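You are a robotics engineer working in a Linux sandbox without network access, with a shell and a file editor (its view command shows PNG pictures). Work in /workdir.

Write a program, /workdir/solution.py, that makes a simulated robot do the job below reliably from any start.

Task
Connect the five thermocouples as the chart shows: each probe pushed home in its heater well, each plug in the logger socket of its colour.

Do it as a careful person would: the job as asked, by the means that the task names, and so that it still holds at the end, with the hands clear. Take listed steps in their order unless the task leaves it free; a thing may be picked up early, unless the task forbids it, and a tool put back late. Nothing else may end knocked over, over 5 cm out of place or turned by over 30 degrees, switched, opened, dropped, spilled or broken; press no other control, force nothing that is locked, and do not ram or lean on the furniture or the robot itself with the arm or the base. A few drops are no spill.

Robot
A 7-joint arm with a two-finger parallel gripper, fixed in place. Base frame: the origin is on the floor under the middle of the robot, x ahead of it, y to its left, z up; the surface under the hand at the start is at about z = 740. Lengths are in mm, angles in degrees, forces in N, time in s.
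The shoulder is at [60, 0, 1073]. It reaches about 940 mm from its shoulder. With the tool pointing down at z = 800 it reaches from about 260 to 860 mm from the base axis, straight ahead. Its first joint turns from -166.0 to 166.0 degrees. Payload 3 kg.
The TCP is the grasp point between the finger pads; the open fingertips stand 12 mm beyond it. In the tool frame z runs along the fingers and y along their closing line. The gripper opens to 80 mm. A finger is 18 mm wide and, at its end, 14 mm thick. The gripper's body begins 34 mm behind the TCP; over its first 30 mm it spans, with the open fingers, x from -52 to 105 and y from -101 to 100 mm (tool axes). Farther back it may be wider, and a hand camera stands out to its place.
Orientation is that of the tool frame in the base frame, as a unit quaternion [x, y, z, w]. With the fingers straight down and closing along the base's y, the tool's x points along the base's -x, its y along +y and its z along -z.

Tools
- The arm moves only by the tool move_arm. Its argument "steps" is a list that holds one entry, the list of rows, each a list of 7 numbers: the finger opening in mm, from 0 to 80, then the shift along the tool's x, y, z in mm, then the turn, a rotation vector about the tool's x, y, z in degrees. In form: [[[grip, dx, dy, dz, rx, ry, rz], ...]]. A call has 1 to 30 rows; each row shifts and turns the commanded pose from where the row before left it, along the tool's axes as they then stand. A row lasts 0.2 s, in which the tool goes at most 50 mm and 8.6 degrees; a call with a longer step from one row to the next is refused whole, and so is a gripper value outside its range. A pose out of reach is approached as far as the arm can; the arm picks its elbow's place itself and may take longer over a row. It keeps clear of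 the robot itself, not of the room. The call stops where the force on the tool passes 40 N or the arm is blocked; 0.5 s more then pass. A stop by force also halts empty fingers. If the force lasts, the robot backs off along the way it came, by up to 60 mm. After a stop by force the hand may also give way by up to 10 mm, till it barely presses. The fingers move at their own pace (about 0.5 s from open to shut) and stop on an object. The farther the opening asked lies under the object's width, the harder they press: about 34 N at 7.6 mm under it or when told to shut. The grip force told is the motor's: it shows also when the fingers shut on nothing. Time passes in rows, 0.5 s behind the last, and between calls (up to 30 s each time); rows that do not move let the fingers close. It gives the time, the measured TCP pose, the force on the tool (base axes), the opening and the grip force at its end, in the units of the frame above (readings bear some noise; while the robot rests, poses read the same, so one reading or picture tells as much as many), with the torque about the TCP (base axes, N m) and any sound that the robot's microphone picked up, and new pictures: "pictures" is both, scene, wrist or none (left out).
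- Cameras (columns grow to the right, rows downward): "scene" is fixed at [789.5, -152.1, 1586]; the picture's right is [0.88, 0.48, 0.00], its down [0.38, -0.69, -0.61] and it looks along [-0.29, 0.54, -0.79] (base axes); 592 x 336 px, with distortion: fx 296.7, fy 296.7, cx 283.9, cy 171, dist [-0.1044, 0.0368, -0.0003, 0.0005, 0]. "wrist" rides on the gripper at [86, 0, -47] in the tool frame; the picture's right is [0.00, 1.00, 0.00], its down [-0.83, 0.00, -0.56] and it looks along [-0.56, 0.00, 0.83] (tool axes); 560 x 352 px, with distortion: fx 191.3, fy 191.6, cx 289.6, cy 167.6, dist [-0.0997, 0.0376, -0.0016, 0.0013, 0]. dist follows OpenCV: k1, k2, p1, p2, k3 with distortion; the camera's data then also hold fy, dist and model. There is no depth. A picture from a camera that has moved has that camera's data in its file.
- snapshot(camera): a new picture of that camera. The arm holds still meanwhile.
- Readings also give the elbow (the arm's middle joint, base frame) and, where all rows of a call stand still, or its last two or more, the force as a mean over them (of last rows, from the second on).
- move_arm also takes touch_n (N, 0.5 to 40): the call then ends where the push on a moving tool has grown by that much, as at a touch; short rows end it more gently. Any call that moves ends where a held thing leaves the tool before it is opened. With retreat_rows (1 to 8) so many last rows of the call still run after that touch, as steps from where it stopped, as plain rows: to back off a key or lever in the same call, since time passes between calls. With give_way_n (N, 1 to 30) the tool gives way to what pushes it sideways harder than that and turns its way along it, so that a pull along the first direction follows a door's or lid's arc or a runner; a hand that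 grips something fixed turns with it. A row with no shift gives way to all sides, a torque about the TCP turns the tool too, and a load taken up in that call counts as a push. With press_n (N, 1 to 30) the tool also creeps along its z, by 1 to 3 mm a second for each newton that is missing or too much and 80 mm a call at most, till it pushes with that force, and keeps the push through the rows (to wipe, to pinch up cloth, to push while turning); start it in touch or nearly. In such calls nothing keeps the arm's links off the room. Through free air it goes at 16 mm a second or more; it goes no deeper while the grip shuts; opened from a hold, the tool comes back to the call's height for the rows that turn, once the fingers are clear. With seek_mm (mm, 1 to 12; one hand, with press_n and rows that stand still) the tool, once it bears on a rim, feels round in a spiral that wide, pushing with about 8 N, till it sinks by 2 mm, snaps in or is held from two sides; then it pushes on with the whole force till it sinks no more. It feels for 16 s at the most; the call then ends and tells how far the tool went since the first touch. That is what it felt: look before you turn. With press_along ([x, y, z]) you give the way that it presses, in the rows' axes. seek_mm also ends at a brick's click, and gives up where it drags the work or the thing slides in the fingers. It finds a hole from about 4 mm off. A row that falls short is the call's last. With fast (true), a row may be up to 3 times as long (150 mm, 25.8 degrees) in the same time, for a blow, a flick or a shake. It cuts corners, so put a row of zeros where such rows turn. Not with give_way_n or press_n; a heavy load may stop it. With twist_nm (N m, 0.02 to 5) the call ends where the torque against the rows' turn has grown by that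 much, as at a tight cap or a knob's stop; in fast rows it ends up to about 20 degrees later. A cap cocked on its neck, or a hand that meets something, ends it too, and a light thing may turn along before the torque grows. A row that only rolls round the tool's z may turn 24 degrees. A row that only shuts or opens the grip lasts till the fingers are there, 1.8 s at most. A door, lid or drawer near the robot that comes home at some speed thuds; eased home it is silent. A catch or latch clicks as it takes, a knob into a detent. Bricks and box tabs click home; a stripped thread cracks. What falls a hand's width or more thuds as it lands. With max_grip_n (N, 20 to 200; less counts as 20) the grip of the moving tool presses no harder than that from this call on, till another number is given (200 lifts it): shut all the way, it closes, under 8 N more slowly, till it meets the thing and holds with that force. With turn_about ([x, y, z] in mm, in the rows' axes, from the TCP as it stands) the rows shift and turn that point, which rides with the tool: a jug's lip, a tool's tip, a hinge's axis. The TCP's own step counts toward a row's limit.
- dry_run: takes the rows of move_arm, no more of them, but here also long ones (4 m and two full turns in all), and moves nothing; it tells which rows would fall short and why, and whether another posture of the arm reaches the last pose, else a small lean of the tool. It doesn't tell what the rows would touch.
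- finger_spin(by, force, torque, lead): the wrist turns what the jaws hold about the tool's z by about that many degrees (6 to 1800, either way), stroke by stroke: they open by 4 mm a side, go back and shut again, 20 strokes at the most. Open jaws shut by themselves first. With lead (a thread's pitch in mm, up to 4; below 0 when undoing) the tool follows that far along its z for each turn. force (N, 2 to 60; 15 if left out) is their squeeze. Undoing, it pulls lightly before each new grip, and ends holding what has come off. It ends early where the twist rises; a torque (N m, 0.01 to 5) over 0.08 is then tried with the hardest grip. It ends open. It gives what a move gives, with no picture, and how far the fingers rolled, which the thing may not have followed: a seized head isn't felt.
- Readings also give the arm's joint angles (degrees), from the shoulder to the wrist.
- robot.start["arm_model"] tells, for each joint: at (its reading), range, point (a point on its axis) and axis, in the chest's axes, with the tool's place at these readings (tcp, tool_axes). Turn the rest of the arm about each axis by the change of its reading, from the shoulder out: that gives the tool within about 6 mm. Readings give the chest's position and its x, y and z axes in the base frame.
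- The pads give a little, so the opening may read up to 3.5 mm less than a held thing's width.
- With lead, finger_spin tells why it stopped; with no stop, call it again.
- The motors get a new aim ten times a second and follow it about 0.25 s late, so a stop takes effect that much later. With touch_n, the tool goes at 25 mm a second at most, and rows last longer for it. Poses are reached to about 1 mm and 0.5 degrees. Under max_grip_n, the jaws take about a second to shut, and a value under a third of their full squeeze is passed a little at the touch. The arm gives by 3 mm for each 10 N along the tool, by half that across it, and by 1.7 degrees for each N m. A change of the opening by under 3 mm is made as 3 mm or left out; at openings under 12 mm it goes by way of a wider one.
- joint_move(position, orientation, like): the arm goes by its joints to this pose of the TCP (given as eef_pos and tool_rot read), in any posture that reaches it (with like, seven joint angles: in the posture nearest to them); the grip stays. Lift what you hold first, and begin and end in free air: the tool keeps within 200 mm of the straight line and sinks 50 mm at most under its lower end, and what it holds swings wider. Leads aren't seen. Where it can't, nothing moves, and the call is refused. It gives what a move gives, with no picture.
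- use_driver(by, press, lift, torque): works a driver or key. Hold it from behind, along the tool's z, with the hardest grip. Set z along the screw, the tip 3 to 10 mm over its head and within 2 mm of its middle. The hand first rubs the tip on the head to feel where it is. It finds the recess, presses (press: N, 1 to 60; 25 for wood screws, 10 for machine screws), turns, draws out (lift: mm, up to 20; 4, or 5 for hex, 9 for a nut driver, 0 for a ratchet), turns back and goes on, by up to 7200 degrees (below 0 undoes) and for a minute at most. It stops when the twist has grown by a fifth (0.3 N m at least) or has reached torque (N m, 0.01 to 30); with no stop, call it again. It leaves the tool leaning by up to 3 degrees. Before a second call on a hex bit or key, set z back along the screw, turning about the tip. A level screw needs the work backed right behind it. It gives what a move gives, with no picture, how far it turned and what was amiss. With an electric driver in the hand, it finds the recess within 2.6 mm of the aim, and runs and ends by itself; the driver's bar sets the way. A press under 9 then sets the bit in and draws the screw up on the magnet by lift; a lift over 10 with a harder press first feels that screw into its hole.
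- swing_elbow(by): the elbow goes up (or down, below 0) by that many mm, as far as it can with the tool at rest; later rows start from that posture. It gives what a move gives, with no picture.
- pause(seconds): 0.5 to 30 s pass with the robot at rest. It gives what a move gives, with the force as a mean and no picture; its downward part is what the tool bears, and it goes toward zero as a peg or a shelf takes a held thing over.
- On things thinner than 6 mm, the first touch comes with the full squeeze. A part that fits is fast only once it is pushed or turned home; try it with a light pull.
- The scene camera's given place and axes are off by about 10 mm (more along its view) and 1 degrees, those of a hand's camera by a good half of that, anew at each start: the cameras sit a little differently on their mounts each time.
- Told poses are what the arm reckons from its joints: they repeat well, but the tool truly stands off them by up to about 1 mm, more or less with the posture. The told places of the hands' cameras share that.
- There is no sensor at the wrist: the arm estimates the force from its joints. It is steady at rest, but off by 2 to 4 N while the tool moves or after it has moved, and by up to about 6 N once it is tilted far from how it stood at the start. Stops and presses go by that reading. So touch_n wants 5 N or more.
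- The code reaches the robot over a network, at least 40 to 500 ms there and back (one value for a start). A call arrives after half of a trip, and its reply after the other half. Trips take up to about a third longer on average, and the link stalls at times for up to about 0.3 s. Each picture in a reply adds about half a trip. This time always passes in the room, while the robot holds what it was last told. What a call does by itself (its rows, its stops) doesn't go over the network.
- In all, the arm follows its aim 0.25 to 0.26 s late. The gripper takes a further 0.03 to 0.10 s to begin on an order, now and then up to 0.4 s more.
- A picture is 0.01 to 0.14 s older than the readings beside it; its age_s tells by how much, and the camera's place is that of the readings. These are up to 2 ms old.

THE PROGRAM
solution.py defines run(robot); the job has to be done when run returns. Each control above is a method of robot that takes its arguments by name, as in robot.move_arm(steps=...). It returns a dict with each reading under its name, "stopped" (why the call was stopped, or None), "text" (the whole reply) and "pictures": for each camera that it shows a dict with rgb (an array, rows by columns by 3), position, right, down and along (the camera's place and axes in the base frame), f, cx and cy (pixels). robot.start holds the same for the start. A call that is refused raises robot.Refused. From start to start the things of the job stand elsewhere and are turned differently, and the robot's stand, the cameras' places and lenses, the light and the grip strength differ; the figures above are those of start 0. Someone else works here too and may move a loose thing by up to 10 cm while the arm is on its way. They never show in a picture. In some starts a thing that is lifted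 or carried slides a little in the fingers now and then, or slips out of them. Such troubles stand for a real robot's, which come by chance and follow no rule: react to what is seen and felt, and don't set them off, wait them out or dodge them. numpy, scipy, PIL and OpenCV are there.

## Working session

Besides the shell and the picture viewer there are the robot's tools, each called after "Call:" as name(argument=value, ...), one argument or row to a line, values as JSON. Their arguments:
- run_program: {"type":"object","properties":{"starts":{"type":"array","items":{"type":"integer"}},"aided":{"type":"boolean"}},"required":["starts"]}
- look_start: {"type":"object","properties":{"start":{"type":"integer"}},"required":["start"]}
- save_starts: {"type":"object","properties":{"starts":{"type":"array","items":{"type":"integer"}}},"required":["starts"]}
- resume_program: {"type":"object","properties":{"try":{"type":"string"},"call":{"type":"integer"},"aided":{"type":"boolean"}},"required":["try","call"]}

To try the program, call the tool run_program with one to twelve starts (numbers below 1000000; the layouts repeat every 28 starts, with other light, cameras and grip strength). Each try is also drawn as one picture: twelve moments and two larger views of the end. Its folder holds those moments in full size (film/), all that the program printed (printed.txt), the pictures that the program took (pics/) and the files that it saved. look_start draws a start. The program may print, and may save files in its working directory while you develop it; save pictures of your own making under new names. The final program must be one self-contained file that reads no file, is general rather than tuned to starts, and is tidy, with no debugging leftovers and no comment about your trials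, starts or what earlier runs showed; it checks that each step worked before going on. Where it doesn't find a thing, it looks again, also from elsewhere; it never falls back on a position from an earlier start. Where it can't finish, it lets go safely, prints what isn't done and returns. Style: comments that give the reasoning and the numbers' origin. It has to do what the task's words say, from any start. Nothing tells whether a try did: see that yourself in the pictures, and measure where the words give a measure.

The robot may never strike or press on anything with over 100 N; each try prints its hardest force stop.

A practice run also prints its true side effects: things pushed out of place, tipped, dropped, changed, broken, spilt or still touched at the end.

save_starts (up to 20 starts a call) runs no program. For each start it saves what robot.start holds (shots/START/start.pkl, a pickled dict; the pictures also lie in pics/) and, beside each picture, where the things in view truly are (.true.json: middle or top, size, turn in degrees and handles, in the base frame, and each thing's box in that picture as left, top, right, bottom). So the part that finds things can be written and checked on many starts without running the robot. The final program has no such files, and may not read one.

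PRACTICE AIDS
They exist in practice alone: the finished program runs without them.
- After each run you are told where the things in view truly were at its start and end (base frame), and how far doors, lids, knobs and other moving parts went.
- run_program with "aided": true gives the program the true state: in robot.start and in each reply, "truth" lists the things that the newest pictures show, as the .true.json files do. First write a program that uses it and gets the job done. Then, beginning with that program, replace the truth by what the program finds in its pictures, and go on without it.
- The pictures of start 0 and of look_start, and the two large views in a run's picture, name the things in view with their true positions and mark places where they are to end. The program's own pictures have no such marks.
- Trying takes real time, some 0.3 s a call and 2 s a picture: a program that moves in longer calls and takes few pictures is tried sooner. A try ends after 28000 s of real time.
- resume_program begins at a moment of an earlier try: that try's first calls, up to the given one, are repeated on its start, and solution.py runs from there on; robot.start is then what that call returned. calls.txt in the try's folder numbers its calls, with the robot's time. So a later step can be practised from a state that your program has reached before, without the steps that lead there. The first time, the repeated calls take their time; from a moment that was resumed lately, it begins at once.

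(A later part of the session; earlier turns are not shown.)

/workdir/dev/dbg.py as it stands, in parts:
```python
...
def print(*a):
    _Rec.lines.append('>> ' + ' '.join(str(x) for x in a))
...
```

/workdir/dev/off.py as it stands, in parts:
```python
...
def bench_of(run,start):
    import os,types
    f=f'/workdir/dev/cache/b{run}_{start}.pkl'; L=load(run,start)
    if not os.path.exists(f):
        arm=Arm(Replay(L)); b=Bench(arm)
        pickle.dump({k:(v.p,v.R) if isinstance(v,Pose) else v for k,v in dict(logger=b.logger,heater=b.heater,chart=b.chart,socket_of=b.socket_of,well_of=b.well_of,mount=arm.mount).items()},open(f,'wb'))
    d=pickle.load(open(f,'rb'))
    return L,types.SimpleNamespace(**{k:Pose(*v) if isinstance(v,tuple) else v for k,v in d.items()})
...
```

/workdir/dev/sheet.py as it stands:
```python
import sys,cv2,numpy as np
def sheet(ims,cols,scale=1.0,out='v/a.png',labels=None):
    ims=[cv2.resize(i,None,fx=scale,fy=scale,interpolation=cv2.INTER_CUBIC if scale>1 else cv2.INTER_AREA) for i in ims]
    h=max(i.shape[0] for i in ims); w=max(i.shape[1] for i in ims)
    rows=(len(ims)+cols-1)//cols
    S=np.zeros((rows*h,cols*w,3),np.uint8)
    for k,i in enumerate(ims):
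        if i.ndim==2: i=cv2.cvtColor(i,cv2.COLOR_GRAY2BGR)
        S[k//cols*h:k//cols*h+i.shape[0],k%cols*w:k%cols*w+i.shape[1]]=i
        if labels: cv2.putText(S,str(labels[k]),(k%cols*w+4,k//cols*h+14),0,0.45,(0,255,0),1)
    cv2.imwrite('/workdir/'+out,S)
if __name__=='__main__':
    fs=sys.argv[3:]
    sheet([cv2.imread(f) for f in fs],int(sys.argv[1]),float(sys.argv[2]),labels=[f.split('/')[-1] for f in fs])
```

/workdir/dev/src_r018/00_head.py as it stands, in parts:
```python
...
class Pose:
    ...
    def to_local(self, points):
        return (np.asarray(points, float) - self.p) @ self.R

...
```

```bash
cd /workdir && cat src/30_bench.py | head -280; cat dev/dbg.py dev/build.sh dev/ed.py dev/off.py dev/sm.sh dev/sm2.sh dev/tr.sh dev/mp.py; ls; ls dev; ls runs 2>/dev/null | tail
```

```text
# ---------------------------------------------------------------- the bench
# The logger's frame lies on the table under its middle socket, the heater's
# under its middle well; x points away from the sockets' side, y to the left.

SOCKET_HOLES = np.array([[[0.0, (2 - i) * SOCKET_PITCH + side * PIN_GAP / 2, SOCKET_HEIGHT]
                          for side in (1, -1)] for i in range(5)])
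WELLS = np.array([[0.0, (2 - i) * WELL_PITCH, WELL_HEIGHT] for i in range(5)])


def spot_logger(view, around, reach, azimuths, step):
    """Rough logger pose from its lid: dark, with a pale green display at the
    right end. Returns (score, pose), the score being 1 at best."""
    xs = span(-reach, reach, step)
    ground = grid(np.array([around[0], around[1], TABLE_Z + LOGGER_SIZE[2]]),
                  level(0), level(90), xs, xs)
    rgb = view.at(ground)
    shown = rgb.min(-1) > 0
    rgb = np.log(np.where(shown[..., None], rgb, np.median(view.rgb, (0, 1))) + 8)
    grey, green = rgb.mean(-1), rgb[..., 1] - rgb[..., [0, 2]].mean(-1)
    outward = (ground - SHOULDER)[..., :2]
    distance = np.linalg.norm(outward, axis=-1)
    ks = step * np.arange(-(150 // step), 150 // step + 1)

    def mean(image, part):
        return cv2.filter2D(image, -1, np.float32(part / part.sum()))

    best = (-1.0, None)
    for azimuth in azimuths:
        x, y, _ = np.moveaxis(upright(np.zeros(3), azimuth).to_local(
            grid(np.zeros(3), level(0), level(90), ks, ks)), -1, 0)
        display = (abs(x - 4) < 12) & (abs(y + 80) < 27)
        lid = (abs(x) < 35) & (abs(y) < 126) & ~((abs(x - 4) < 18) & (abs(y + 80) < 33))
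        front = (x < -40) & (x > -50) & (abs(y) < 126)
        sides = [lid & side for side in (y > -47, y < -113, (y < -47) & (x > 22), (y < -47) & (x < -14))]
        shade = mean(grey, lid)
        # The divisors are the contrasts of a clear view, in log brightness.
        cues = [(mean(grey, display) - np.max([mean(grey, side) for side in sides], 0)) / 0.6,
                (mean(green, display) - np.max([mean(green, side) for side in sides], 0)) / 0.1,
                (mean(grey, front) - shade) / 0.35]
        uneven = np.sqrt(np.clip(mean(grey * grey, lid) - shade ** 2, 0, None))
        usable = (distance > 300) & (distance < 850) & (outward @ level(azimuth)[:2] > 0.3 * distance)
        score = np.prod(np.tanh(1.5 * np.clip(cues, 0, None)), 0) * np.exp(-2 * uneven) * usable
        row, column = np.unravel_index(score.argmax(), score.shape)
        if score[row, column] > best[0]:
            face = ground[row, column] - level(azimuth) * LOGGER_SIZE[0] / 2
            best = (float(score[row, column]), upright(face - UP * LOGGER_SIZE[2], azimuth))
    return best


def see_sockets(view, logger):
    """Pairs of (hole in the logger's frame, its pixel)."""
    xs, ys = span(-140, 140, 0.5), span(-30, 30, 0.5)
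    face = grid(logger.at(0, 0, SOCKET_HEIGHT), -logger.y, -UP, xs, ys)
    darkest = view.at(face).min(-1)      # all five colours are dark in this
    x, y = np.meshgrid(span(-120, 120, 0.5), span(-14, 14, 0.5))
    patches = ~((abs((x + SOCKET_PITCH / 2) % SOCKET_PITCH - SOCKET_PITCH / 2) < 17.5)
                & (abs(y) < 10) & (abs(x) < 112))
    score, (row, column) = best_match(darkest, patches)
    if score < 0.4:
        return []
    found = []
    for holes in SOCKET_HOLES:
        near = grid(face[row, column] + logger.y * holes[:, 1].mean(), -logger.y, -UP,
                    span(-31, 31, 0.5), span(-18, 18, 0.5))
        score, place = best_match(view.at(near).min(-1), patches[:, abs(x[0]) <= 22])
        middles = [find_hole(view, near[place] + logger.y * side * PIN_GAP / 2,
                             -logger.y, -UP, 2.8, 2.5) for side in (1, -1)]
        if score > 0.5 and all(m is not None for m in middles) and np.linalg.norm(
                middles[0] - middles[1] - logger.y * PIN_GAP) < 1.5:
            found += [(hole, view.pixels(m)) for hole, m in zip(holes, middles)]
    return found


def see_wells(view, heater, reach):
    """Pairs of (well in the heater's frame, its pixel). A well is dark inside
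    a wholly bright ring, which tells it from the numerals beside it."""
    xs, ys = span(-100 - reach, 100 + reach, 1.0), span(-reach - 25, reach + 25, 1.0)
    top = grid(heater.at(0, 0, WELL_HEIGHT), -heater.y, -heater.x, xs, ys)
    grey = view.at(top).mean(-1)
    r = np.hypot(*np.meshgrid(np.arange(-12, 13), np.arange(-12, 13)))
    ring = cv2.erode(grey, np.uint8((r > 7.5) & (r < 11)))
    spots = np.clip(1 - grey / (ring + 1), 0, 0.4) * (grey > 0)
    spots = cv2.dilate(spots, np.ones((3, 7), np.uint8))
    best = (0.0, None)
    rows, columns = np.meshgrid(np.flatnonzero(abs(ys) <= reach), np.flatnonzero(abs(xs) <= reach))
    for slant in np.radians(span(-12, 12, 1.0)):
        r = rows[..., None] + np.int32(np.round(-WELLS[:, 1] * np.sin(slant)))
        c = columns[..., None] + np.int32(np.round(-WELLS[:, 1] * np.cos(slant)))
        total = spots[r, c].sum(-1)
        k = np.unravel_index(total.argmax(), total.shape)
        if total[k] > best[0]:
            best = (total[k], top[r[k], c[k]])
    if best[0] < 0.6:
        return []
    middles = [find_hole(view, p, heater.y, heater.x, 3.2, 5.0) for p in best[1]]
    return [(well, view.pixels(m)) for well, m in zip(WELLS, middles) if m is not None]


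def adjust(sightings, logger, heater):
    """Fits the hand camera's mount and both boxes' poses to the holes seen.
    sightings holds (view, 0 for the logger or 1 for the heater, pairs)."""
    def unpack(v):
        boxes = [upright(box.p * [1, 1, 0] + [w[0], w[1], TABLE_Z + v[12]], azimuth_of(box.x) + w[2])
                 for box, w in ((logger, v[6:9]), (heater, v[9:12]))]
        return Pose(v[:3], turn(v[3:6])), boxes

    def misfit(v):
        mount, boxes = unpack(v)
        errors = []
        for view, box, pairs in sightings:
            view.pose = view.told @ mount
            points, pixels = (np.array(a) for a in zip(*pairs))
            errors.append((view.pixels(boxes[box].to_world(points)) - pixels).ravel())
        return np.concatenate(errors)

    # Priors: the mount is off by about 6 mm and 0.6 degrees, the table by
    # little, the boxes by anything; 0.4 px is what a hole's place is good for.
    prior = 0.4 / np.array([6, 6, 6, 0.6, 0.6, 0.6, 99, 99, 30, 99, 99, 30, 0.5])
    fit = least_squares(lambda v: np.r_[misfit(v), v * prior], np.zeros(13),
                        loss="soft_l1", f_scale=0.4)
    mount, boxes = unpack(fit.x)
    return mount, *boxes, float(np.median(np.abs(misfit(fit.x))))


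def numeral(number):
    """The numerals 1 to 5 as strokes, 29 mm high, at 1 px to the mm."""
    strokes = {
        1: [[(-7, -8), (0, -13), (1, -13), (1, 12)], [(-8, 12), (9, 12)]],
        2: [[(-8, -8), (-5, -12), (0, -13), (5, -12), (8, -7), (5, -1), (-5, 7), (-8, 12), (9, 12)]],
        3: [[(-8, -9), (-4, -13), (3, -13), (7, -9), (6, -3), (-1, -1), (6, 1), (8, 6),
             (5, 11), (0, 13), (-5, 11), (-8, 8)]],
        4: [[(5, 13), (5, -13), (3, -13), (-9, 6), (10, 6)]],
        5: [[(8, -12), (-6, -12), (-7, 0), (0, -3), (6, -1), (8, 5), (6, 10), (0, 13),
             (-5, 11), (-8, 8)]]}
    return 1 - lettering(strokes[number], (37, 31), 1, 3)


def read_chart(view, heater):
    """Returns the chart's pose (the middle of its foot) and {colour: well}."""
    slope = np.array([np.sin(np.radians(CHART_TILT)), 0, np.cos(np.radians(CHART_TILT))])

    def board(across, up):
        return grid(np.zeros(3), level(-90), slope, np.array(across, float),
                    np.array(up, float)).reshape(-1, 3)

    # The ten colour patches (85 and 51 mm wide, 25 high) against the paper.
    edges = np.array([CHART_LEAD - 42, CHART_LEAD + 42, CHART_SOCKET - 25, CHART_SOCKET + 25])
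    inward = np.array([1, -1, 1, -1])
    ink = board(edges + 6 * inward, np.r_[CHART_ROWS - 7, CHART_ROWS + 7])
    paper = np.r_[board(edges - 8 * inward, np.r_[CHART_ROWS - 7, CHART_ROWS + 7]),
                  board(edges + 6 * inward, np.r_[CHART_ROWS - 18, CHART_ROWS + 18])]
    darkest = np.log(view.rgb.min(-1) + 30)
    chroma = view.rgb.max(-1) - view.rgb.min(-1)

    def score(places, azimuth):
        R = turn(UP * azimuth)
        on, off = (view.pixels(places[:, None] + points @ R.T) for points in (ink, paper))
        dark, light = view.sample(on, darkest), view.sample(off, darkest)
        colour = view.sample(on, chroma).mean(1) - view.sample(off, chroma).mean(1)
        return (light.mean(1) - dark.mean(1) - light.std(1) + colour / 100) * (dark.min(1) > 0)

    place, azimuth = heater.at(190, 0, 0), azimuth_of(heater.x)
    for depth, width, swing, step in ((160, 260, 30, 8.0), (12, 12, 4, 1.5)):
        places = grid(place, heater.x, heater.y, span(-depth, depth, step),
                      span(-width, width, step)).reshape(-1, 3)
        azimuths = azimuth + span(-swing, swing, step / 3)
        scores = np.array([score(places, a) for a in azimuths])
        i, j = np.unravel_index(scores.argmax(), scores.shape)
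        place, azimuth = places[j], azimuths[i]
    chart = upright(place, azimuth)

    white = np.median(view.at(chart.to_world(paper)), 0)
    colours = name_colours([np.median(view.at(chart.to_world(
        board(edges + 5 * inward, [row - 7, row, row + 7]))), 0) / white for row in CHART_ROWS])
    likeness = np.zeros((5, 5))
    for i, row in enumerate(CHART_ROWS):
        cell = grid(chart.to_world(board([CHART_DIGIT], [row])[0]), -chart.y,
                    -chart.R @ slope, span(-21, 21, 1.0), span(-23, 23, 1.0))
        likeness[i] = [best_match(view.at(cell).mean(-1), numeral(n))[0] for n in range(1, 6)]
    rows, wells = linear_sum_assignment(-likeness)
    if likeness[rows, wells].min() < 0.6 or (likeness.argmax(1) != wells).sum() > 1:
        raise Trouble("the chart cannot be read from here")
    return chart, dict(zip(colours, wells.tolist()))


class Bench:
    """Finds the logger, heater and chart, and calibrates the hand camera."""

    def __init__(self, arm):
        self.arm = arm
        for guess in self.guesses():
            try:
                self.measure(guess)
                return
            except Trouble as trouble:
                print("looking again:", trouble)
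        raise Trouble("the logger, the heater or the chart was not found")

    def guesses(self):
        """Rough logger poses: from the first pictures, then from a sweep."""
        def spot(view):
            return spot_logger(view, SHOULDER, 1000, span(-174, 180, 6), 5.0)

        for camera in ("wrist", "scene"):
            score, pose = spot(View(self.arm.robot.start["pictures"][camera]))
            if score > 0.15:
                yield pose
        ahead = azimuth_of(self.arm.pose.p - SHOULDER)
        for azimuth in ahead + np.array([0, 40, 80, 20, -40, -80]):
            high = Pose(SHOULDER + level(azimuth) * 430, tool_axes(azimuth))
            score, pose = spot(self.arm.look((high, azimuth)))
            if score > 0.15:
                yield pose

    def look_from(self, frame, eye, swing=0.0, lean=0.0):
        heading = azimuth_of(frame.x) + swing
        stop = (camera_pose(frame.at(*eye), heading, lean), heading)
        if not self.arm.can_follow(stop):
            raise Trouble("a viewpoint is out of reach")
        return self.arm.look(stop)

    def measure(self, logger):
        # From 330 mm up the hand clears everything, however poor the guess.
        high = self.look_from(logger, (-130, 0, 330))
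        score, logger = spot_logger(high, logger.p, 330, azimuth_of(logger.x) + span(-20, 20, 4), 3.0)
        score, logger = spot_logger(high, logger.p, 210, azimuth_of(logger.x) + span(-3, 3, 1), 1.5)
        if score < 0.25:
            raise Trouble("no logger where it was expected")
        self.logger, self.heater = logger, logger.shifted(logger.x * WELLS_BEHIND_FACE)
        self.sightings = []
        # Turning the hand between views parts the mount's error from the boxes' places.
        front = self.look_from(self.logger, (-140, 0, 180))
        self.add(front, 0, see_sockets(front, self.logger), 6)
        for eye, swing in (((-115, -75, 180), 35), ((-115, 75, 180), -35)):
            view = self.look_from(self.logger, eye, swing)
            self.add(view, 0, see_sockets(view, self.logger), 4)
        above = self.look_from(self.logger, (35, 0, 235))
        self.add(above, 1, see_wells(above, self.heater, 40), 5)
        high.pose = high.told @ self.arm.mount
        self.add(high, 0, see_sockets(high, self.logger), 0)
        self.add(high, 1, see_wells(high, self.heater, 4), 0)

        beside = [[0, side * 13.5, SOCKET_HEIGHT + z] for side in (1, -1) for z in (-5, 0, 5)]
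        white = np.median(front.at(self.logger.to_world(
            [[0, k * SOCKET_PITCH, z] for k in (-1.5, -0.5, 0.5, 1.5) for z in (12, 18)])), 0)
        names = name_colours([np.median(front.at(self.logger.to_world(beside) + self.logger.y * y), 0)
                              / white for y in SOCKET_HOLES[..., 1].mean(1)])
        self.socket_of = {name: i for i, name in enumerate(names)}
        self.read()

    def add(self, view, box, pairs, needed):
        if len(pairs) < needed:
            raise Trouble("too few socket holes or wells in view")
        if pairs:
            self.sightings.append((view, box, pairs))
            mount, logger, heater, misfit = adjust(self.sightings, self.logger, self.heater)
            if misfit > 0.8:
                raise Trouble("the views of the logger and heater disagree")
            self.arm.mount, self.logger, self.heater, self.misfit = mount, logger, heater, misfit

    def read(self):
        for eye, lean in (((-40, 0, 260), 32), ((-70, 70, 280), 30), ((-70, -70, 280), 30)):
            try:
                self.chart, self.well_of = read_chart(self.look_from(self.heater, eye, 0, lean), self.heater)
                return
            except Trouble as trouble:
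                print("looking again:", trouble)
        raise Trouble("the chart was not read")




# ---- development wrapper: records every call
import pickle as _pk, time as _tm, traceback as _tb
class _Rec:
    def __init__(s, robot):
        s._r = robot; s.start = robot.start; s.Refused = robot.Refused; s.log = [('start', {}, robot.start)]; s.t0 = _tm.time()
    def __getattr__(s, name):
        f = getattr(s._r, name)
        def call(**kw):
            t = _tm.time(); rep = f(**kw); s.log.append((name, kw, rep)); n = len(s.log) - 1
            o = {k: v for k, v in kw.items() if k != 'steps' and v != 'none'}
            if name == 'dry_run': s.lines.append('%d dry %s' % (n, rep['text'][:150]))
            elif 'eef_pos' in rep:
                s.lines.append('%d %s n=%d %s t=%.1f real=%.0f p=%s F=%s w=%.1f q=%s %s %s' % (n, name, len(kw.get('steps', [[]])[0]), o, rep['clock'], _tm.time() - s.t0, rep['eef_pos'], rep['wrist_force'], rep['gripper_width'], [int(q) for q in rep['joint angles']], rep.get('heard') or '', (rep['stopped'] or '')[:70]))
            return rep
        return call
    lines = []
_print = print
def print(*a):
    _Rec.lines.append('>> ' + ' '.join(str(x) for x in a))
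debug = print
PICTURES = "both"
def truly(arm, part, held=False):
    """offset of the true part from this one, in its axes"""
    T = [t for t in (arm.reply.get('truth') or []) if part.shape.name in t['name']]
    if not T: return ''
    if held: part = Part(part.colour, part.shape, arm.pose @ part.pose)
    mid = part.pose.at((part.shape.nose - RELIEF) / 2, 0, 0)
    t = min(T, key=lambda t: np.linalg.norm(t['centre'] - mid))
    return 'T%s y%s t%s' % (((t['centre'] - mid) @ part.pose.R).round().astype(int), t.get('yaw'), t.get('tilt'))
_run = run
def run(robot):
    rec = _Rec(robot)
    try:
        _run(rec)
    except Exception:
        _Rec.lines.append(_tb.format_exc()); _print('CRASH', _tb.format_exc()[-300:])
    finally:
        for _, _, rep in rec.log:
            for p in (rep.get('pictures') or {}).values():
                if 'rgb' in p: p['png'] = cv2.imencode('.png', p.pop('rgb'))[1]
        _pk.dump(rec.log, open('log.pkl', 'wb'))
        open('trace.txt', 'w').write('\n'.join(_Rec.lines) + '\n')
        _print((['']+[l for l in _Rec.lines if l.startswith('>>')])[-1][:200], 'real %.0f' % (_tm.time() - rec.t0))
#!/bin/sh
cd /workdir && cat src/*.py $@ dev/dbg.py > solution.py && python3 -m py_compile solution.py && rm -rf __pycache__
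def ed(path,*pairs):
    import glob
    p=glob.glob('/workdir/src/'+path+'*')[0] if not path.startswith('/') else path
    s=open(p).read()
    for a,b in zip(pairs[::2],pairs[1::2]):
        assert s.count(a)==1,(s.count(a),a)
        s=s.replace(a,b)
    open(p,'w').write(s)
import sys,pickle,glob,json,time
sys.path.insert(0,'/workdir/dev')
from sheet import sheet
for _f in sorted(glob.glob('/workdir/src/*.py')): exec(compile(open(_f).read(),_f,'exec'))
def load(run,start='*'):
    L=pickle.load(open(glob.glob(f'/workdir/runs/{int(run):03d}_start{start}/log.pkl')[0],'rb'))
    for _,_,rep in L:
        for p in (rep.get('pictures') or {}).values():
            if 'png' in p: p['rgb']=cv2.imdecode(p['png'],1)
    return L
def wview(rep,mount=None):
    return View(rep['pictures']['wrist'],mount,Pose(rep['eef_pos'],Rotation.from_quat(rep['tool_rot']).as_matrix()),rep['gripper_width'])
def bgr(a): return np.uint8(np.clip(a,0,255))[...,::-1].copy()
class Replay:
    """Feeds logged replies back, to rebuild Arm and Bench offline."""
    class Refused(Exception): pass
    def __init__(s,L): s.L=L; s.start=L[0][2]; s.i=0
    def __getattr__(s,name):
        def call(**kw):
            s.i+=1; assert s.L[s.i][0]==name,(s.i,name,s.L[s.i][0]); return s.L[s.i][2]
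        return call
def bench_of(run,start):
    import os,types
    f=f'/workdir/dev/cache/b{run}_{start}.pkl'; L=load(run,start)
    if not os.path.exists(f):
        arm=Arm(Replay(L)); b=Bench(arm)
        pickle.dump({k:(v.p,v.R) if isinstance(v,Pose) else v for k,v in dict(logger=b.logger,heater=b.heater,chart=b.chart,socket_of=b.socket_of,well_of=b.well_of,mount=arm.mount).items()},open(f,'wb'))
    d=pickle.load(open(f,'rb'))
    return L,types.SimpleNamespace(**{k:Pose(*v) if isinstance(v,tuple) else v for k,v in d.items()})
BGR=dict(black=(0,255,0),yellow=(0,255,255),orange=(0,128,255),blue=(255,128,0),purple=(255,0,200))
def paint(s):
    im=np.zeros(s.rgb.shape)
    for c,e in s.looks.items(): im+=np.nan_to_num(e)[...,None]*BGR[c]
    im+=np.isnan(s.looks['black'])[...,None]*40+np.isnan(s.looks['blue'])[...,None]*40
    return np.uint8(np.clip(im,0,255))
def draw(s,parts=(),cables=(),k=2):
    im=cv2.resize(bgr(s.view.rgb),None,fx=k,fy=k,interpolation=cv2.INTER_CUBIC)
    P=lambda q:np.int32(np.round(((np.clip(q,-999,1999)+.5)*k-.5)*8))
    for p in parts:
        if p is None: continue
        cv2.polylines(im,[P(s.outline(p.shape,p.pose)[1])],True,(0,255,0),1,cv2.LINE_AA,3)
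        cv2.polylines(im,[P(s.view.pixels(p.pose.to_world([[p.shape.half[0],0,0],[p.shape.half[0]+p.shape.nose,0,0]])))],False,(0,0,255),1,cv2.LINE_AA,3)
    for c in cables:
        for q in P(s.view.pixels(c)): cv2.circle(im,tuple(map(int,q)),8,(255,255,255),-1,cv2.LINE_AA,3)
    return im
def debug(*a): pass
def truly(*a): return ''
PICTURES='wrist'
def pose_of(r): return Pose(r['eef_pos'],Rotation.from_quat(r['tool_rot']).as_matrix())
def state(run,start,call,n=3):
    """bench, scene, room and arm stop as they were at the survey that ended with this call"""
    import re
    L,b=bench_of(run,start)
    idx=[i for i in range(call+1) if (L[i][2].get('pictures') or {}).get('wrist') and not (i+1<=call and L[i+1][0]=='joint_move')][-n:]
    sc=Scene([Sight(wview(L[i][2],b.mount),b) for i in idx],b); room=Room(b); k=None; c=0
    for l in open(glob.glob(f'/workdir/runs/{int(run):03d}_start{start}/trace.txt')[0]):
        if l[0].isdigit(): c=int(l.split()[0])
        if c>call: break
        if l.startswith('>> =='): w=l.split(); k=(w[2],PLUG if w[3]=='plug' else PROBE)
        if l.startswith('>> pushed') and 'snap' in l: room.seated[k]=room.seat(*k)
    for key in itertools.product(COLOURS,(PLUG,PROBE)):
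        if key not in room.seated:
            p=sc.find(*key)
            if p: room.loose[key]=p
    P=pose_of(L[idx[-1]][2])
    return L,b,sc,room,(P,winding(P)),room.loose.get(k)
#!/bin/sh
# short summary of a run: only steps and troubles
for d in /workdir/runs/$1*; do [ -n "$2" ] && [ "${d##*_start}" != "$2" ] && continue; printf "\n--- ${d##*/}"; awk '/^[0-9]+ /{n=$1} /^>>/{ if ($2=="entered") e++; else if ($2=="==") {sub(/ y[-0-9.]* t90/,""); sub(/ free 200.0/,""); printf "\n%d %s", n, substr($0,7,100)} else if ($2=="pushed") {printf " | e%d %s", e, ($NF=="snap")?"snap":"NOSNAP"; e=0} else if ($2=="out") printf " out %s",$3; else if ($2!="held" && $2!="hover" && $2!="outward" && $2!="inspect") printf " | %d %s", n, substr($0,4,90)}' $d/trace.txt | sed 's/  */ /g; s/\. / /g; s/\.\]/]/g; s/\[ /[/g; s/ T\[-*[012] -*[012] -*[012]\]//; s/\.0 / /g'; done; echo
#!/bin/sh
# only the steps that were not plain
./sm.sh "$@" | grep -vE '^[0-9]+ [a-z]+ [a-z]+ \[[^]]*\] [-0-9]+ [0-9.]+( free [0-9]+)? \| (e1 (NOSNAP \| e0 )?snap out [-0-9.]+|[0-9]+ shift \[[^]]*\] [-0-9]+ w [0-9.]+)$' | sed 's/: the force on the tool changed[^|]*/ /g; s/the hand was //g' | cut -c1-${W:-230}
#!/bin/sh
# tr.sh RUN_DIR_PREFIX [from to] : prints only notes and stops, or a range of calls
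f=$(ls -d /workdir/runs/$1*)/trace.txt
if [ -z "$2" ]; then awk '/^[0-9]+ /{n=$1} /^>>/{print n, substr($0,4,170)} /stopped|Error|Trouble/{ if ($0 !~ /changed by/ && $0 !~ /^>>/) print substr($0,1,230)}' $f
else awk -v a=$2 -v b=$3 '/^[0-9]+ /{n=$1} n>=a && n<=b' $f | sed "s/move_arm //; s/'pictures': //; s/ real=[0-9]*//" | cut -c1-200; fi
from off import *
# mp.py RUN COLS SCALE start:call[s] ...
run,cols,k=sys.argv[1],int(sys.argv[2]),float(sys.argv[3]); ims=[]; Ls={}
for a in sys.argv[4:]:
    st,c=a.split(':'); L=Ls.get(st) or Ls.setdefault(st,pickle.load(open(glob.glob(f'/workdir/runs/{int(run):03d}_start{st}/log.pkl')[0],'rb')))
    cam='scene' if c.endswith('s') else 'wrist'; i=int(c.rstrip('s'))
    while not (L[i][2].get('pictures') or {}).get(cam): i-=1
    im=cv2.imdecode(L[i][2]['pictures'][cam]['png'],1)[...,::-1].copy(); im=cv2.resize(im,(int(560*k),int(352*k)),interpolation=cv2.INTER_CUBIC)
    cv2.putText(im,f'{st}:{i}',(4,16),0,.55,(0,0,255),2); ims.append(im)
    if len(Ls)>2: Ls={st:L}
while len(ims)%cols: ims.append(ims[0]*0)
cv2.imwrite('/workdir/v/a.png',np.vstack([np.hstack(ims[i:i+cols]) for i in range(0,len(ims),cols)]))
dev
pics
runs
shots
solution.py
src
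start0
v
ba.pkl
ba2.pkl
build.sh
cache
dbg.py
e1.py
e2.py
e3.py
ed.py
fin.py
ins.py
lib0.py
loggers.pkl
m1.py
m2.py
m3.py
m4.py
m5.py
m6.py
main1.py
main2.py
mp.py
off.py
pic.py
sheet.py
sm.sh
sm2.sh
src_r014
src_r018
t1.py
t10.py
t11.py
t12.py
t13.py
t14.py
t15.py
t16.py
t17.py
t18.py
t19.py
t2.py
t20.py
t21.py
t22.py
t23.py
t3.py
t4.py
t5.py
t6.py
t7.py
t8.py
t9.py
tr.sh
x1.py
zoom.py
019_start13
019_start15
019_start16
019_start18
019_start19
019_start24
019_start25
019_start4
019_start8
019_start9
```

```bash
cd /workdir/dev && cp -r ../src src_r019 && cat t22.py t23.py t11.py && ./sm2.sh 019 | cut -c1-220
```

```text
from off import *
# initial state of both sides from the first high view: t22.py COLS run:start ...
ims=[];lab=[];cols=int(sys.argv[1])
for a in sys.argv[2:]:
    run,st=map(int,a.split(':')); L,b=bench_of(run,st); fr=b.logger; s=920*cols/1800; H=[]
    for c in range(10,20):
        p=(L[c][2].get('pictures') or {}).get('wrist')
        if p and p['position'][2]>1030 and abs(fr.to_local(p['position'])[1])>150: H.append(wview(L[c][2],b.mount))
    G=grid(fr.at(0,0,6),-fr.y,-fr.x,span(-490,430,s),span(-220,270,s))
    ims.append(bgr(np.where(fr.to_local(G)[...,1:2]>0,H[-1].at(G),H[0].at(G)))); lab.append(a)
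sheet(ims,cols,1,labels=lab)
from off import *
# rectified zooms: t23.py RUN COLS HALF start:call:u:v ...
ims=[];lab=[];k=None; cols,h=int(sys.argv[2]),int(sys.argv[3])
for a in sys.argv[4:]:
    st,c,u,v=map(int,a.split(':'))
    if k!=st: L,b=bench_of(int(sys.argv[1]),st); k=st
    while not (L[c][2].get('pictures') or {}).get('wrist'): c-=1
    fr=b.logger; xs=np.linspace(-h,h,1600//cols)
    im=wview(L[c][2],b.mount).at(grid(fr.at(u,v,4),-fr.y,-fr.x,xs,xs*0.8)[:, :])
    ims.append(cv2.resize(bgr(im*1.25),(len(xs),int(len(xs)*.8)))); lab.append(f'{st}:{c}')
sheet(ims,cols,1,labels=lab)
from off import *
# rectified top views (logger frame) from the last high wrist picture: t11.py RUN V0 V1 COLS start:call ...
ims=[];lab=[];k=None; v0,v1,cols=map(int,sys.argv[2:5])
for a in sys.argv[5:]:
    st,c=map(int,a.split(':'))
    if k!=st: L,b=bench_of(int(sys.argv[1]),st); k=st
    while not ((L[c][2].get('pictures') or {}).get('wrist') and L[c][2]['pictures']['wrist']['position'][2]>1030): c-=1
    v=wview(L[c][2],b.mount); fr=b.logger; s=(v1-v0)*cols/1600
    ims.append(bgr(v.at(grid(fr.at(0,0,6),-fr.y,-fr.x,span(-v1,-v0,s),span(-240,230,s))))); lab.append(f'{st}:{c}')
sheet(ims,cols,1,labels=lab)

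--- 019_start13
21 black plug [123 183 6] -11 0.61 | 22 tow [15 202 12] [-59 10 0]
193 orange probe [19 259 7] 62 0.91 | e1 NOSNAP | e0 NOSNAP out 4.2 | e0 snap out 0.0
258 black probe [137 254 7] 13 0.86 | e1 snap out 0 | 282 All five thermocouples are connected.
--- 019_start15
21 black plug [-18 156 6] 12 0.74 free 84 y-33 t89 | 26 shift [-100 80 6] 15 w 34.0
55 yellow plug [43 -290 6] -35 0.89 free 8 | 56 tow [-21 -245 12] [-82 57 0]
83 orange plug [150 205 6] 22 0.87 | 84 tow [-62 134 12] [-76 -25 0]
163 purple plug [-100 -202 6] -76 0.83 free 176 T[-1 -3 1] y-120 t84 | e1 snap out -0.5
329 black probe [-41 239 7] 16 0.87 | e1 snap out 0.2 out 1 | 352 All five thermocouples are connected.
--- 019_start16
92 blue plug [26 404 6] -3 0.82 | e1 NOSNAP | e0 snap out 2.5 | e1 snap out 0.5
120 yellow plug [205 -233 6] -3 0.83 | 121 tow [-12 -250 12] [-60 -5 0]
150 yellow plug [40 -347 6] -22 0.81 y-66 t80 | e3 NOSNAP | e0 NOSNAP | 169 yellow plug: it does not go in
177 yellow plug [43 -346 11] -41 0.82 y-85 t72 | e1 snap out -0.5
284 purple probe [-26 -118 7] -47 0.85 | 288 shift [-80 -140 7] 45 w 45 | 292 purple probe: the fingers did not get all the way down
297 purple probe [-26 -118 7] -47 0.83 | 300 shift [-80 -140 7] 45 w 45 | 304 purple probe: the fingers did not get all the way down
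309 purple probe [-26 -118 7] -46 0.84 | 312 shift [-80 -140 7] 45 w 45 | 314 purple probe: it is not where it was seen
320 purple probe [-26 -118 7] -46 0.84 | 322 shift [-80 -140 7] 45 w 45 | 327 purple probe: the fingers did not get all the way down
333 purple probe [-26 -118 7] -46 0.84 | 333 purple probe: there is no way to take it
338 purple probe [-26 -118 7] -46 0.84 | 338 purple probe: there is no way to take it
385 purple probe [-26 -118 7] -46 0.69 | 390 shift [-80 -140 7] 45 w 45 | 394 purple probe: the fingers did not get all the way down
399 purple probe [-26 -118 7] -46 0.84 | 403 shift [-80 -140 7] 45 w 45 | 405 purple probe: it is not where it was seen
411 purple probe [-26 -118 7] -46 0.85 | 414 shift [-80 -140 7] 45 w 45 | 418 purple probe: the fingers did not get all the way down
423 purple probe [-26 -118 7] -46 0.84 | 425 shift [-80 -140 7] 45 w 45 | 430 purple probe: the fingers did not get all the way down
436 purple probe [-26 -118 7] -46 0.84 | 436 purple probe: there is no way to take it
441 purple probe [-26 -118 7] -46 0.85 | 441 purple probe: there is no way to take it
451 purple probe [-26 -118 7] -46 0.84 | 456 shift [-80 -140 7] 45 w 45 | 460 purple probe: the fingers did not get all the way down
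465 purple probe [-26 -118 7] -46 0.84 | 469 shift [-80 -140 7] 45 w 45 | 471 purple probe: it is not where it was seen
477 purple probe [-26 -118 7] -46 0.84 | 480 shift [-80 -140 7] 45 w 45 | 484 purple probe: the fingers did not get all the way down
491 purple probe [-25 -118 7] -46 0.84 | 493 shift [-80 -140 7] 45 w 45 | 498 purple probe: the fingers did not get all the way down
504 purple probe [-26 -118 7] -46 0.85 | 504 purple probe: there is no way to take it
509 purple probe [-26 -118 7] -46 0.84 | 509 purple probe: there is no way to take it | 517 Not home: purple probe
--- 019_start18
55 blue plug [75 415 7] 70 0.79 free 95 y24 t84 | e3 NOSNAP | e0 NOSNAP | 74 blue plug: it does not go in
82 blue plug [71 399 10] 74 0.79 free 126 y25 t71 | e1 snap out -0.5
317 black probe [-61 260 7] 44 0.84 | e1 snap out -2.2 | 338 All five thermocouples are connected.
--- 019_start19
90 blue plug [113 357 7] 58 0.89 free 196 | 144 blue plug: its hole was not found
152 blue plug [115 357 7] 66 0.84 T[-1 3 3] y15 t74 | 206 blue plug: its hole was not found
214 blue plug [113 348 12] 75 0.84 y23 t66 | e31 snap out 0.0
286 orange probe [62 231 7] 42 0.92 y177 t89 | 291 shift [-80 260 7] 30 w 14.0
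359 black probe [-36 196 7] 7 0.88 | e1 snap out 0.5 | 381 All five thermocouples are connected.
--- 019_start24
236 purple probe [-101 -161 7] -22 0.86 | 241 purple probe: the fingers did not get all the way down
247 purple probe [-101 -161 7] -22 0.87 | e1 snap out 0 | 282 black probe: it is nowhere to be seen | 299 black probe: it is nowhere to be seen | 324 black probe: it is nowhere to be seen | 341 black probe: it is nowhere
--- 019_start25
233 orange probe [3 180 12] 77 0.93 y-150 t83 | 238 shift [-80 260 7] 45 w 14.0
306 purple probe [106 -241 7] -7 0.93 | 362 purple probe: its hole was not found
--- 019_start4
303 black probe [138 280 7] 15 0.86 | e1 snap out -0.2 | 325 All five thermocouples are connected.
--- 019_start8
72 orange plug [72 292 6] 7 0.73 free 0 | 73 tow [32 288 12] [-60 -6 0]
133 yellow plug [-5 -285 6] 27 0.89 | e3 snap out 0.0
173 blue probe [142 297 7] 65 0.9 | 182 blue probe: stopped in row 3 
--- 019_start9
161 yellow probe [-100 -236 7] -88 0.88 | e1 NOSNAP | e0 snap out 2.8 | e0 NOSNAP | e0 NOSNAP out 3.2 | e0 NOSNAP | e0 NOSNAP | 198 yellow probe: stopped in row 16: the force on the tool passed its limit at 43
257 orange probe [-95 219 7] 53 0.87 | e1 NOSNAP | e0 snap out 3.5 | e0 snap out -0.2
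322 black probe [-41 120 7] 20 0.73 | 327 shift [-80 140 7] -15 w 14 | 331 black probe: the fingers did not get all the way down
338 black probe [-41 120 7] 20 0.74 | 343 shift [-80 140 7] -15 w 14 | 348 black probe: the fingers did not get all the way down
354 black probe [-41 120 7] 20 0.74 | 359 shift [-80 140 7] -15 w 14 | 363 black probe: the fingers did not get all the way down
368 black probe [-41 120 7] 20 0.73 | 372 shift [-80 140 7] -15 w 14 | 377 black probe: the fingers did not get all the way down
399 black probe [-81 141 7] 6 0.86 | e1 snap out -1.5 out 8.8 | e0 NOSNAP | e0 NOSNAP out 3.2 | e0 NOSNAP | e0 NOSNAP out 2.5 | e0 snap out -0.2 | 456 All five thermocouples are connected.
```

```bash
cd /workdir/dev && rm -f ../v/a.png && python3 t22.py 3 19:4 19:8 19:9 19:13 19:15 19:16 19:18 19:19 19:24 && ls ../runs | tr '\n' ' ' | cut -c1-2000; du -sh ../runs; df -h /workdir | tail -1
```

```text
003_start2 004_start2 005_start2 006_start2 007_start2 008_start1 008_start2 008_start9 009_start0 009_start1 009_start2 009_start3 009_start4 009_start5 009_start6 009_start7 010_start6 011_start6 012_start0 012_start2 012_start3 012_start4 012_start6 012_start9 013_start0 013_start1 013_start10 013_start11 013_start2 013_start3 013_start4 013_start5 013_start6 013_start7 013_start8 013_start9 014_start0 014_start1 014_start10 014_start11 014_start2 014_start3 014_start4 014_start5 014_start6 014_start7 014_start8 014_start9 015_start0 016_start0 017_start0 018_start0 018_start1 018_start2 018_start3 018_start4 018_start6 018_start7 018_start8 019_start13 019_start15 019_start16 019_start18 019_start19 019_start24 019_start25 019_start4 019_start8 019_start9 
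6.2G	../runs
/dev/vda        252G  7.7G   74G  10% /
```

View /workdir/v/a.png

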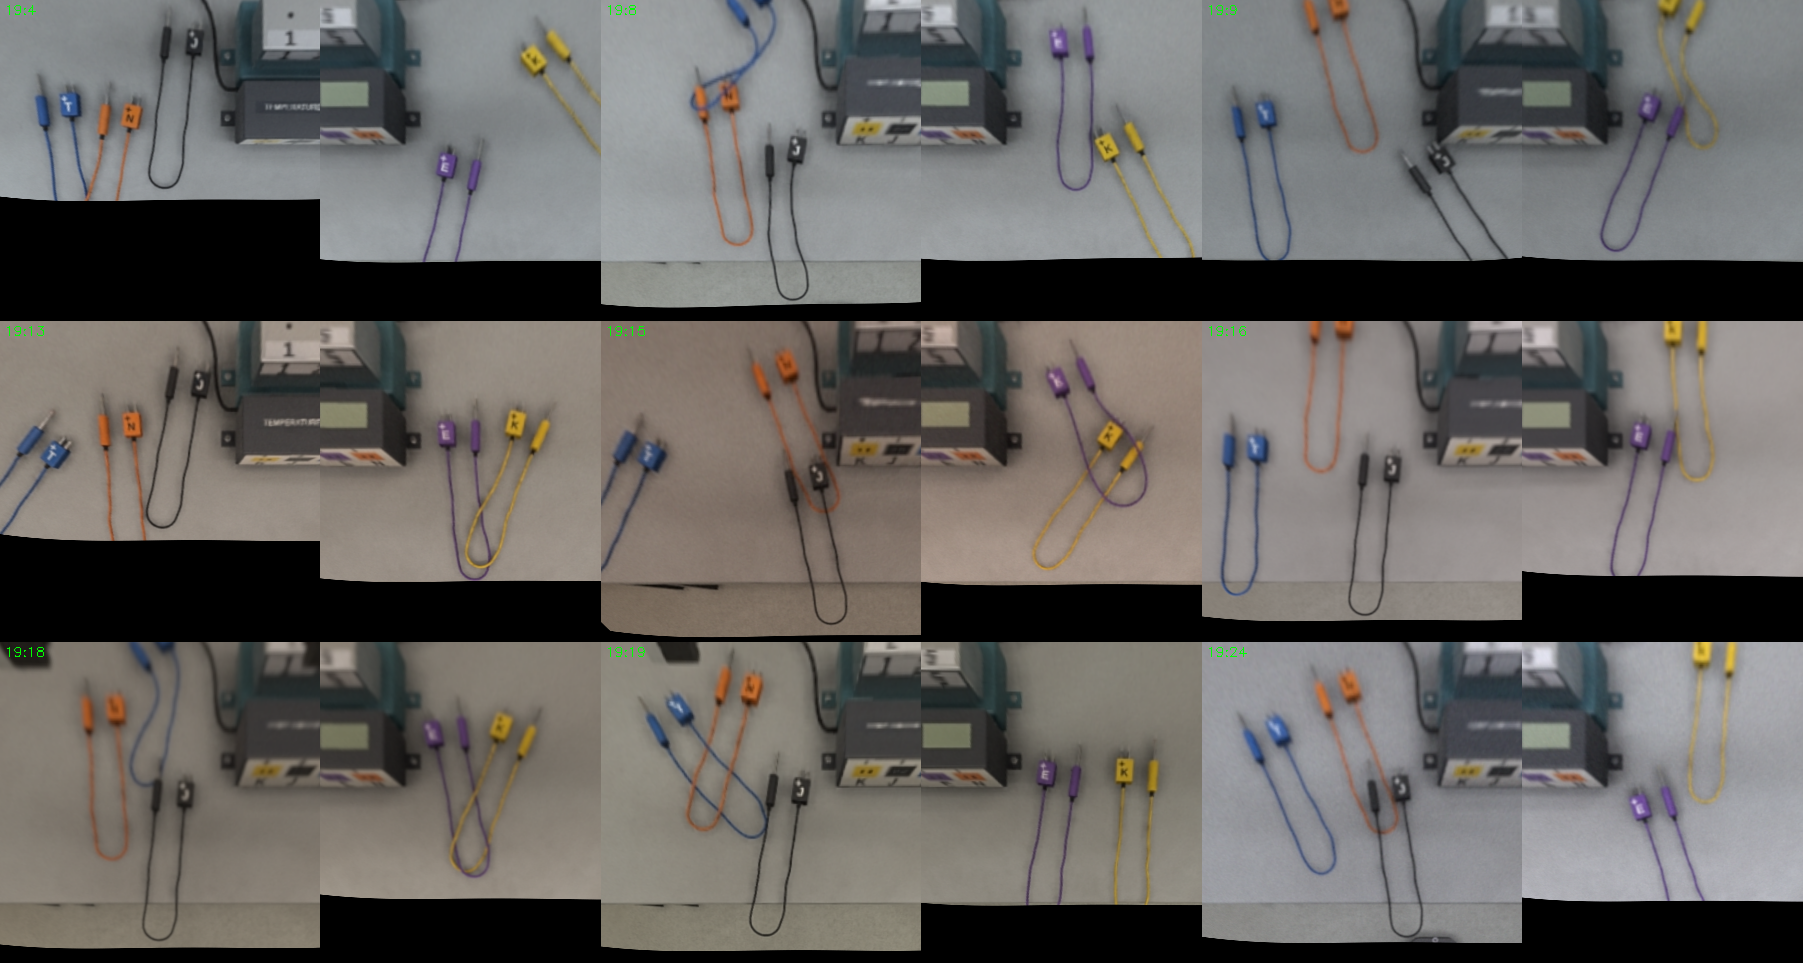

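```bash
cd /workdir/dev && cat > t24.py <<'E'
from off import *
# where the probes truly are after each step: t24.py run:start ...
for a in sys.argv[1:]:
    run,st=map(int,a.split(':')); L,b=bench_of(run,st); fr=b.logger
    marks={}; c=0; cur='start'
    for l in open(glob.glob(f'/workdir/runs/{run:03d}_start{st}/trace.txt')[0]):
        if l[0].isdigit(): c=int(l.split()[0])
        if l.startswith('>> =='): w=l.split(); marks[c]=cur; cur=w[2]+' '+w[3]
    pos={}; shown={}; out=[]
    for i,(_,_,rep) in enumerate(L):
        for t in rep.get('truth') or []:
            if 'probe' in t['name']: pos[t['name']]=fr.to_local(t['centre'])
        if i in marks:
            ch=[f"{k.replace('probe','').strip()}({p[0]:.0f},{p[1]:.0f})" for k,p in sorted(pos.items()) if p[2]<60 and (k not in shown or np.linalg.norm(p-shown[k])>15)]
            if ch: out.append(marks[i]+': '+' '.join(ch))
            shown.update({k:p for k,p in pos.items() if k not in shown or np.linalg.norm(p-shown[k])>15})
    print(a,' | '.join(out))
E
python3 t24.py 19:4 19:8
```

```text
19:4 start: thermocouple(51,328) | orange plug: thermocouple(32,307) | blue plug: thermocouple(53,254) | blue plug: thermocouple(-11,215) | blue probe: thermocouple(-51,160) | orange probe: thermocouple(-119,260)
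19:8 start: thermocouple(73,336) | purple plug: thermocouple(165,-257) | purple plug: thermocouple(73,336) | orange plug: thermocouple(44,300) | blue plug: thermocouple(34,229)
```

```bash
cd /workdir/dev && python3 - <<'E'
from off import *
L,b=bench_of(19,4)
for t in L[12][2]['truth']: print({k:v for k,v in t.items()})
E
```

```text
{'name': 'yellow thermocouple lead', 'centre': [834.0, 134.0, 742.0], 'corners': [[868.0, 228.0, 747.0], [825.0, 244.0, 746.0], [810.0, 49.0, 742.0], [841.0, 46.0, 742.0]], 'top_z': 747.0}
{'name': 'thermocouple plug', 'centre': [828.0, 270.0, 746.0], 'size': [25.0, 13.0, 57.0], 'yaw': -7.0, 'tilt': 90, 'foot_top_z': [740.0, 753.0]}
{'name': 'thermocouple probe', 'centre': [872.0, 270.0, 747.0], 'size': [14.0, 14.0, 89.0], 'yaw': -7.0, 'tilt': 90, 'foot_top_z': [740.0, 754.0]}
{'name': 'black thermocouple lead', 'centre': [364.0, 590.0, 742.0], 'corners': [[427.0, 668.0, 747.0], [283.0, 550.0, 742.0], [304.0, 523.0, 742.0], [463.0, 640.0, 746.0]], 'top_z': 747.0}
{'name': 'thermocouple plug', 'centre': [483.0, 656.0, 746.0], 'size': [25.0, 13.0, 57.0], 'yaw': -52.0, 'tilt': 90, 'foot_top_z': [740.0, 753.0]}
{'name': 'thermocouple probe', 'centre': [460.0, 694.0, 747.0], 'size': [14.0, 14.0, 89.0], 'yaw': -52.0, 'tilt': 90, 'foot_top_z': [740.0, 754.0]}
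{'name': 'blue thermocouple lead', 'centre': [183.0, 630.0, 743.0], 'corners': [[264.0, 703.0, 746.0], [226.0, 721.0, 747.0], [117.0, 573.0, 745.0], [141.0, 553.0, 745.0]], 'top_z': 747.0}
{'name': 'thermocouple plug', 'centre': [282.0, 723.0, 746.0], 'size': [25.0, 13.0, 57.0], 'yaw': -41.0, 'tilt': 90, 'foot_top_z': [740.0, 753.0]}
{'name': 'thermocouple probe', 'centre': [251.0, 755.0, 747.0], 'size': [14.0, 14.0, 89.0], 'yaw': -37.0, 'tilt': 90, 'foot_top_z': [740.0, 754.0]}
{'name': 'purple thermocouple lead', 'centre': [522.0, 159.0, 740.0], 'corners': [[602.0, 235.0, 746.0], [442.0, 125.0, 732.0], [459.0, 99.0, 731.0], [616.0, 192.0, 747.0]], 'top_z': 747.0}
{'name': 'thermocouple plug', 'centre': [624.0, 249.0, 746.0], 'size': [25.0, 13.0, 57.0], 'yaw': -58.0, 'tilt': 90, 'foot_top_z': [740.0, 753.0]}
{'name': 'thermocouple probe', 'centre': [652.0, 215.0, 747.0], 'size': [14.0, 14.0, 89.0], 'yaw': -58.0, 'tilt': 90, 'foot_top_z': [740.0, 754.0]}
{'name': 'orange thermocouple lead', 'centre': [211.0, 583.0, 743.0], 'corners': [[277.0, 651.0, 747.0], [130.0, 548.0, 742.0], [149.0, 520.0, 742.0], [314.0, 629.0, 746.0]], 'top_z': 747.0}
{'name': 'thermocouple plug', 'centre': [336.0, 644.0, 746.0], 'size': [25.0, 13.0, 57.0], 'yaw': -57.0, 'tilt': 90, 'foot_top_z': [740.0, 753.0]}
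{'name': 'thermocouple probe', 'centre': [311.0, 677.0, 747.0], 'size': [14.0, 14.0, 89.0], 'yaw': -53.0, 'tilt': 90, 'foot_top_z': [740.0, 754.0]}
{'name': 'wiring chart', 'centre': [791.0, 707.0, 873.0], 'size': [420.0, 193.0, 265.0], 'yaw': -43.0, 'tilt': 0, 'foot_top_z': [740.0, 1005.0]}
```

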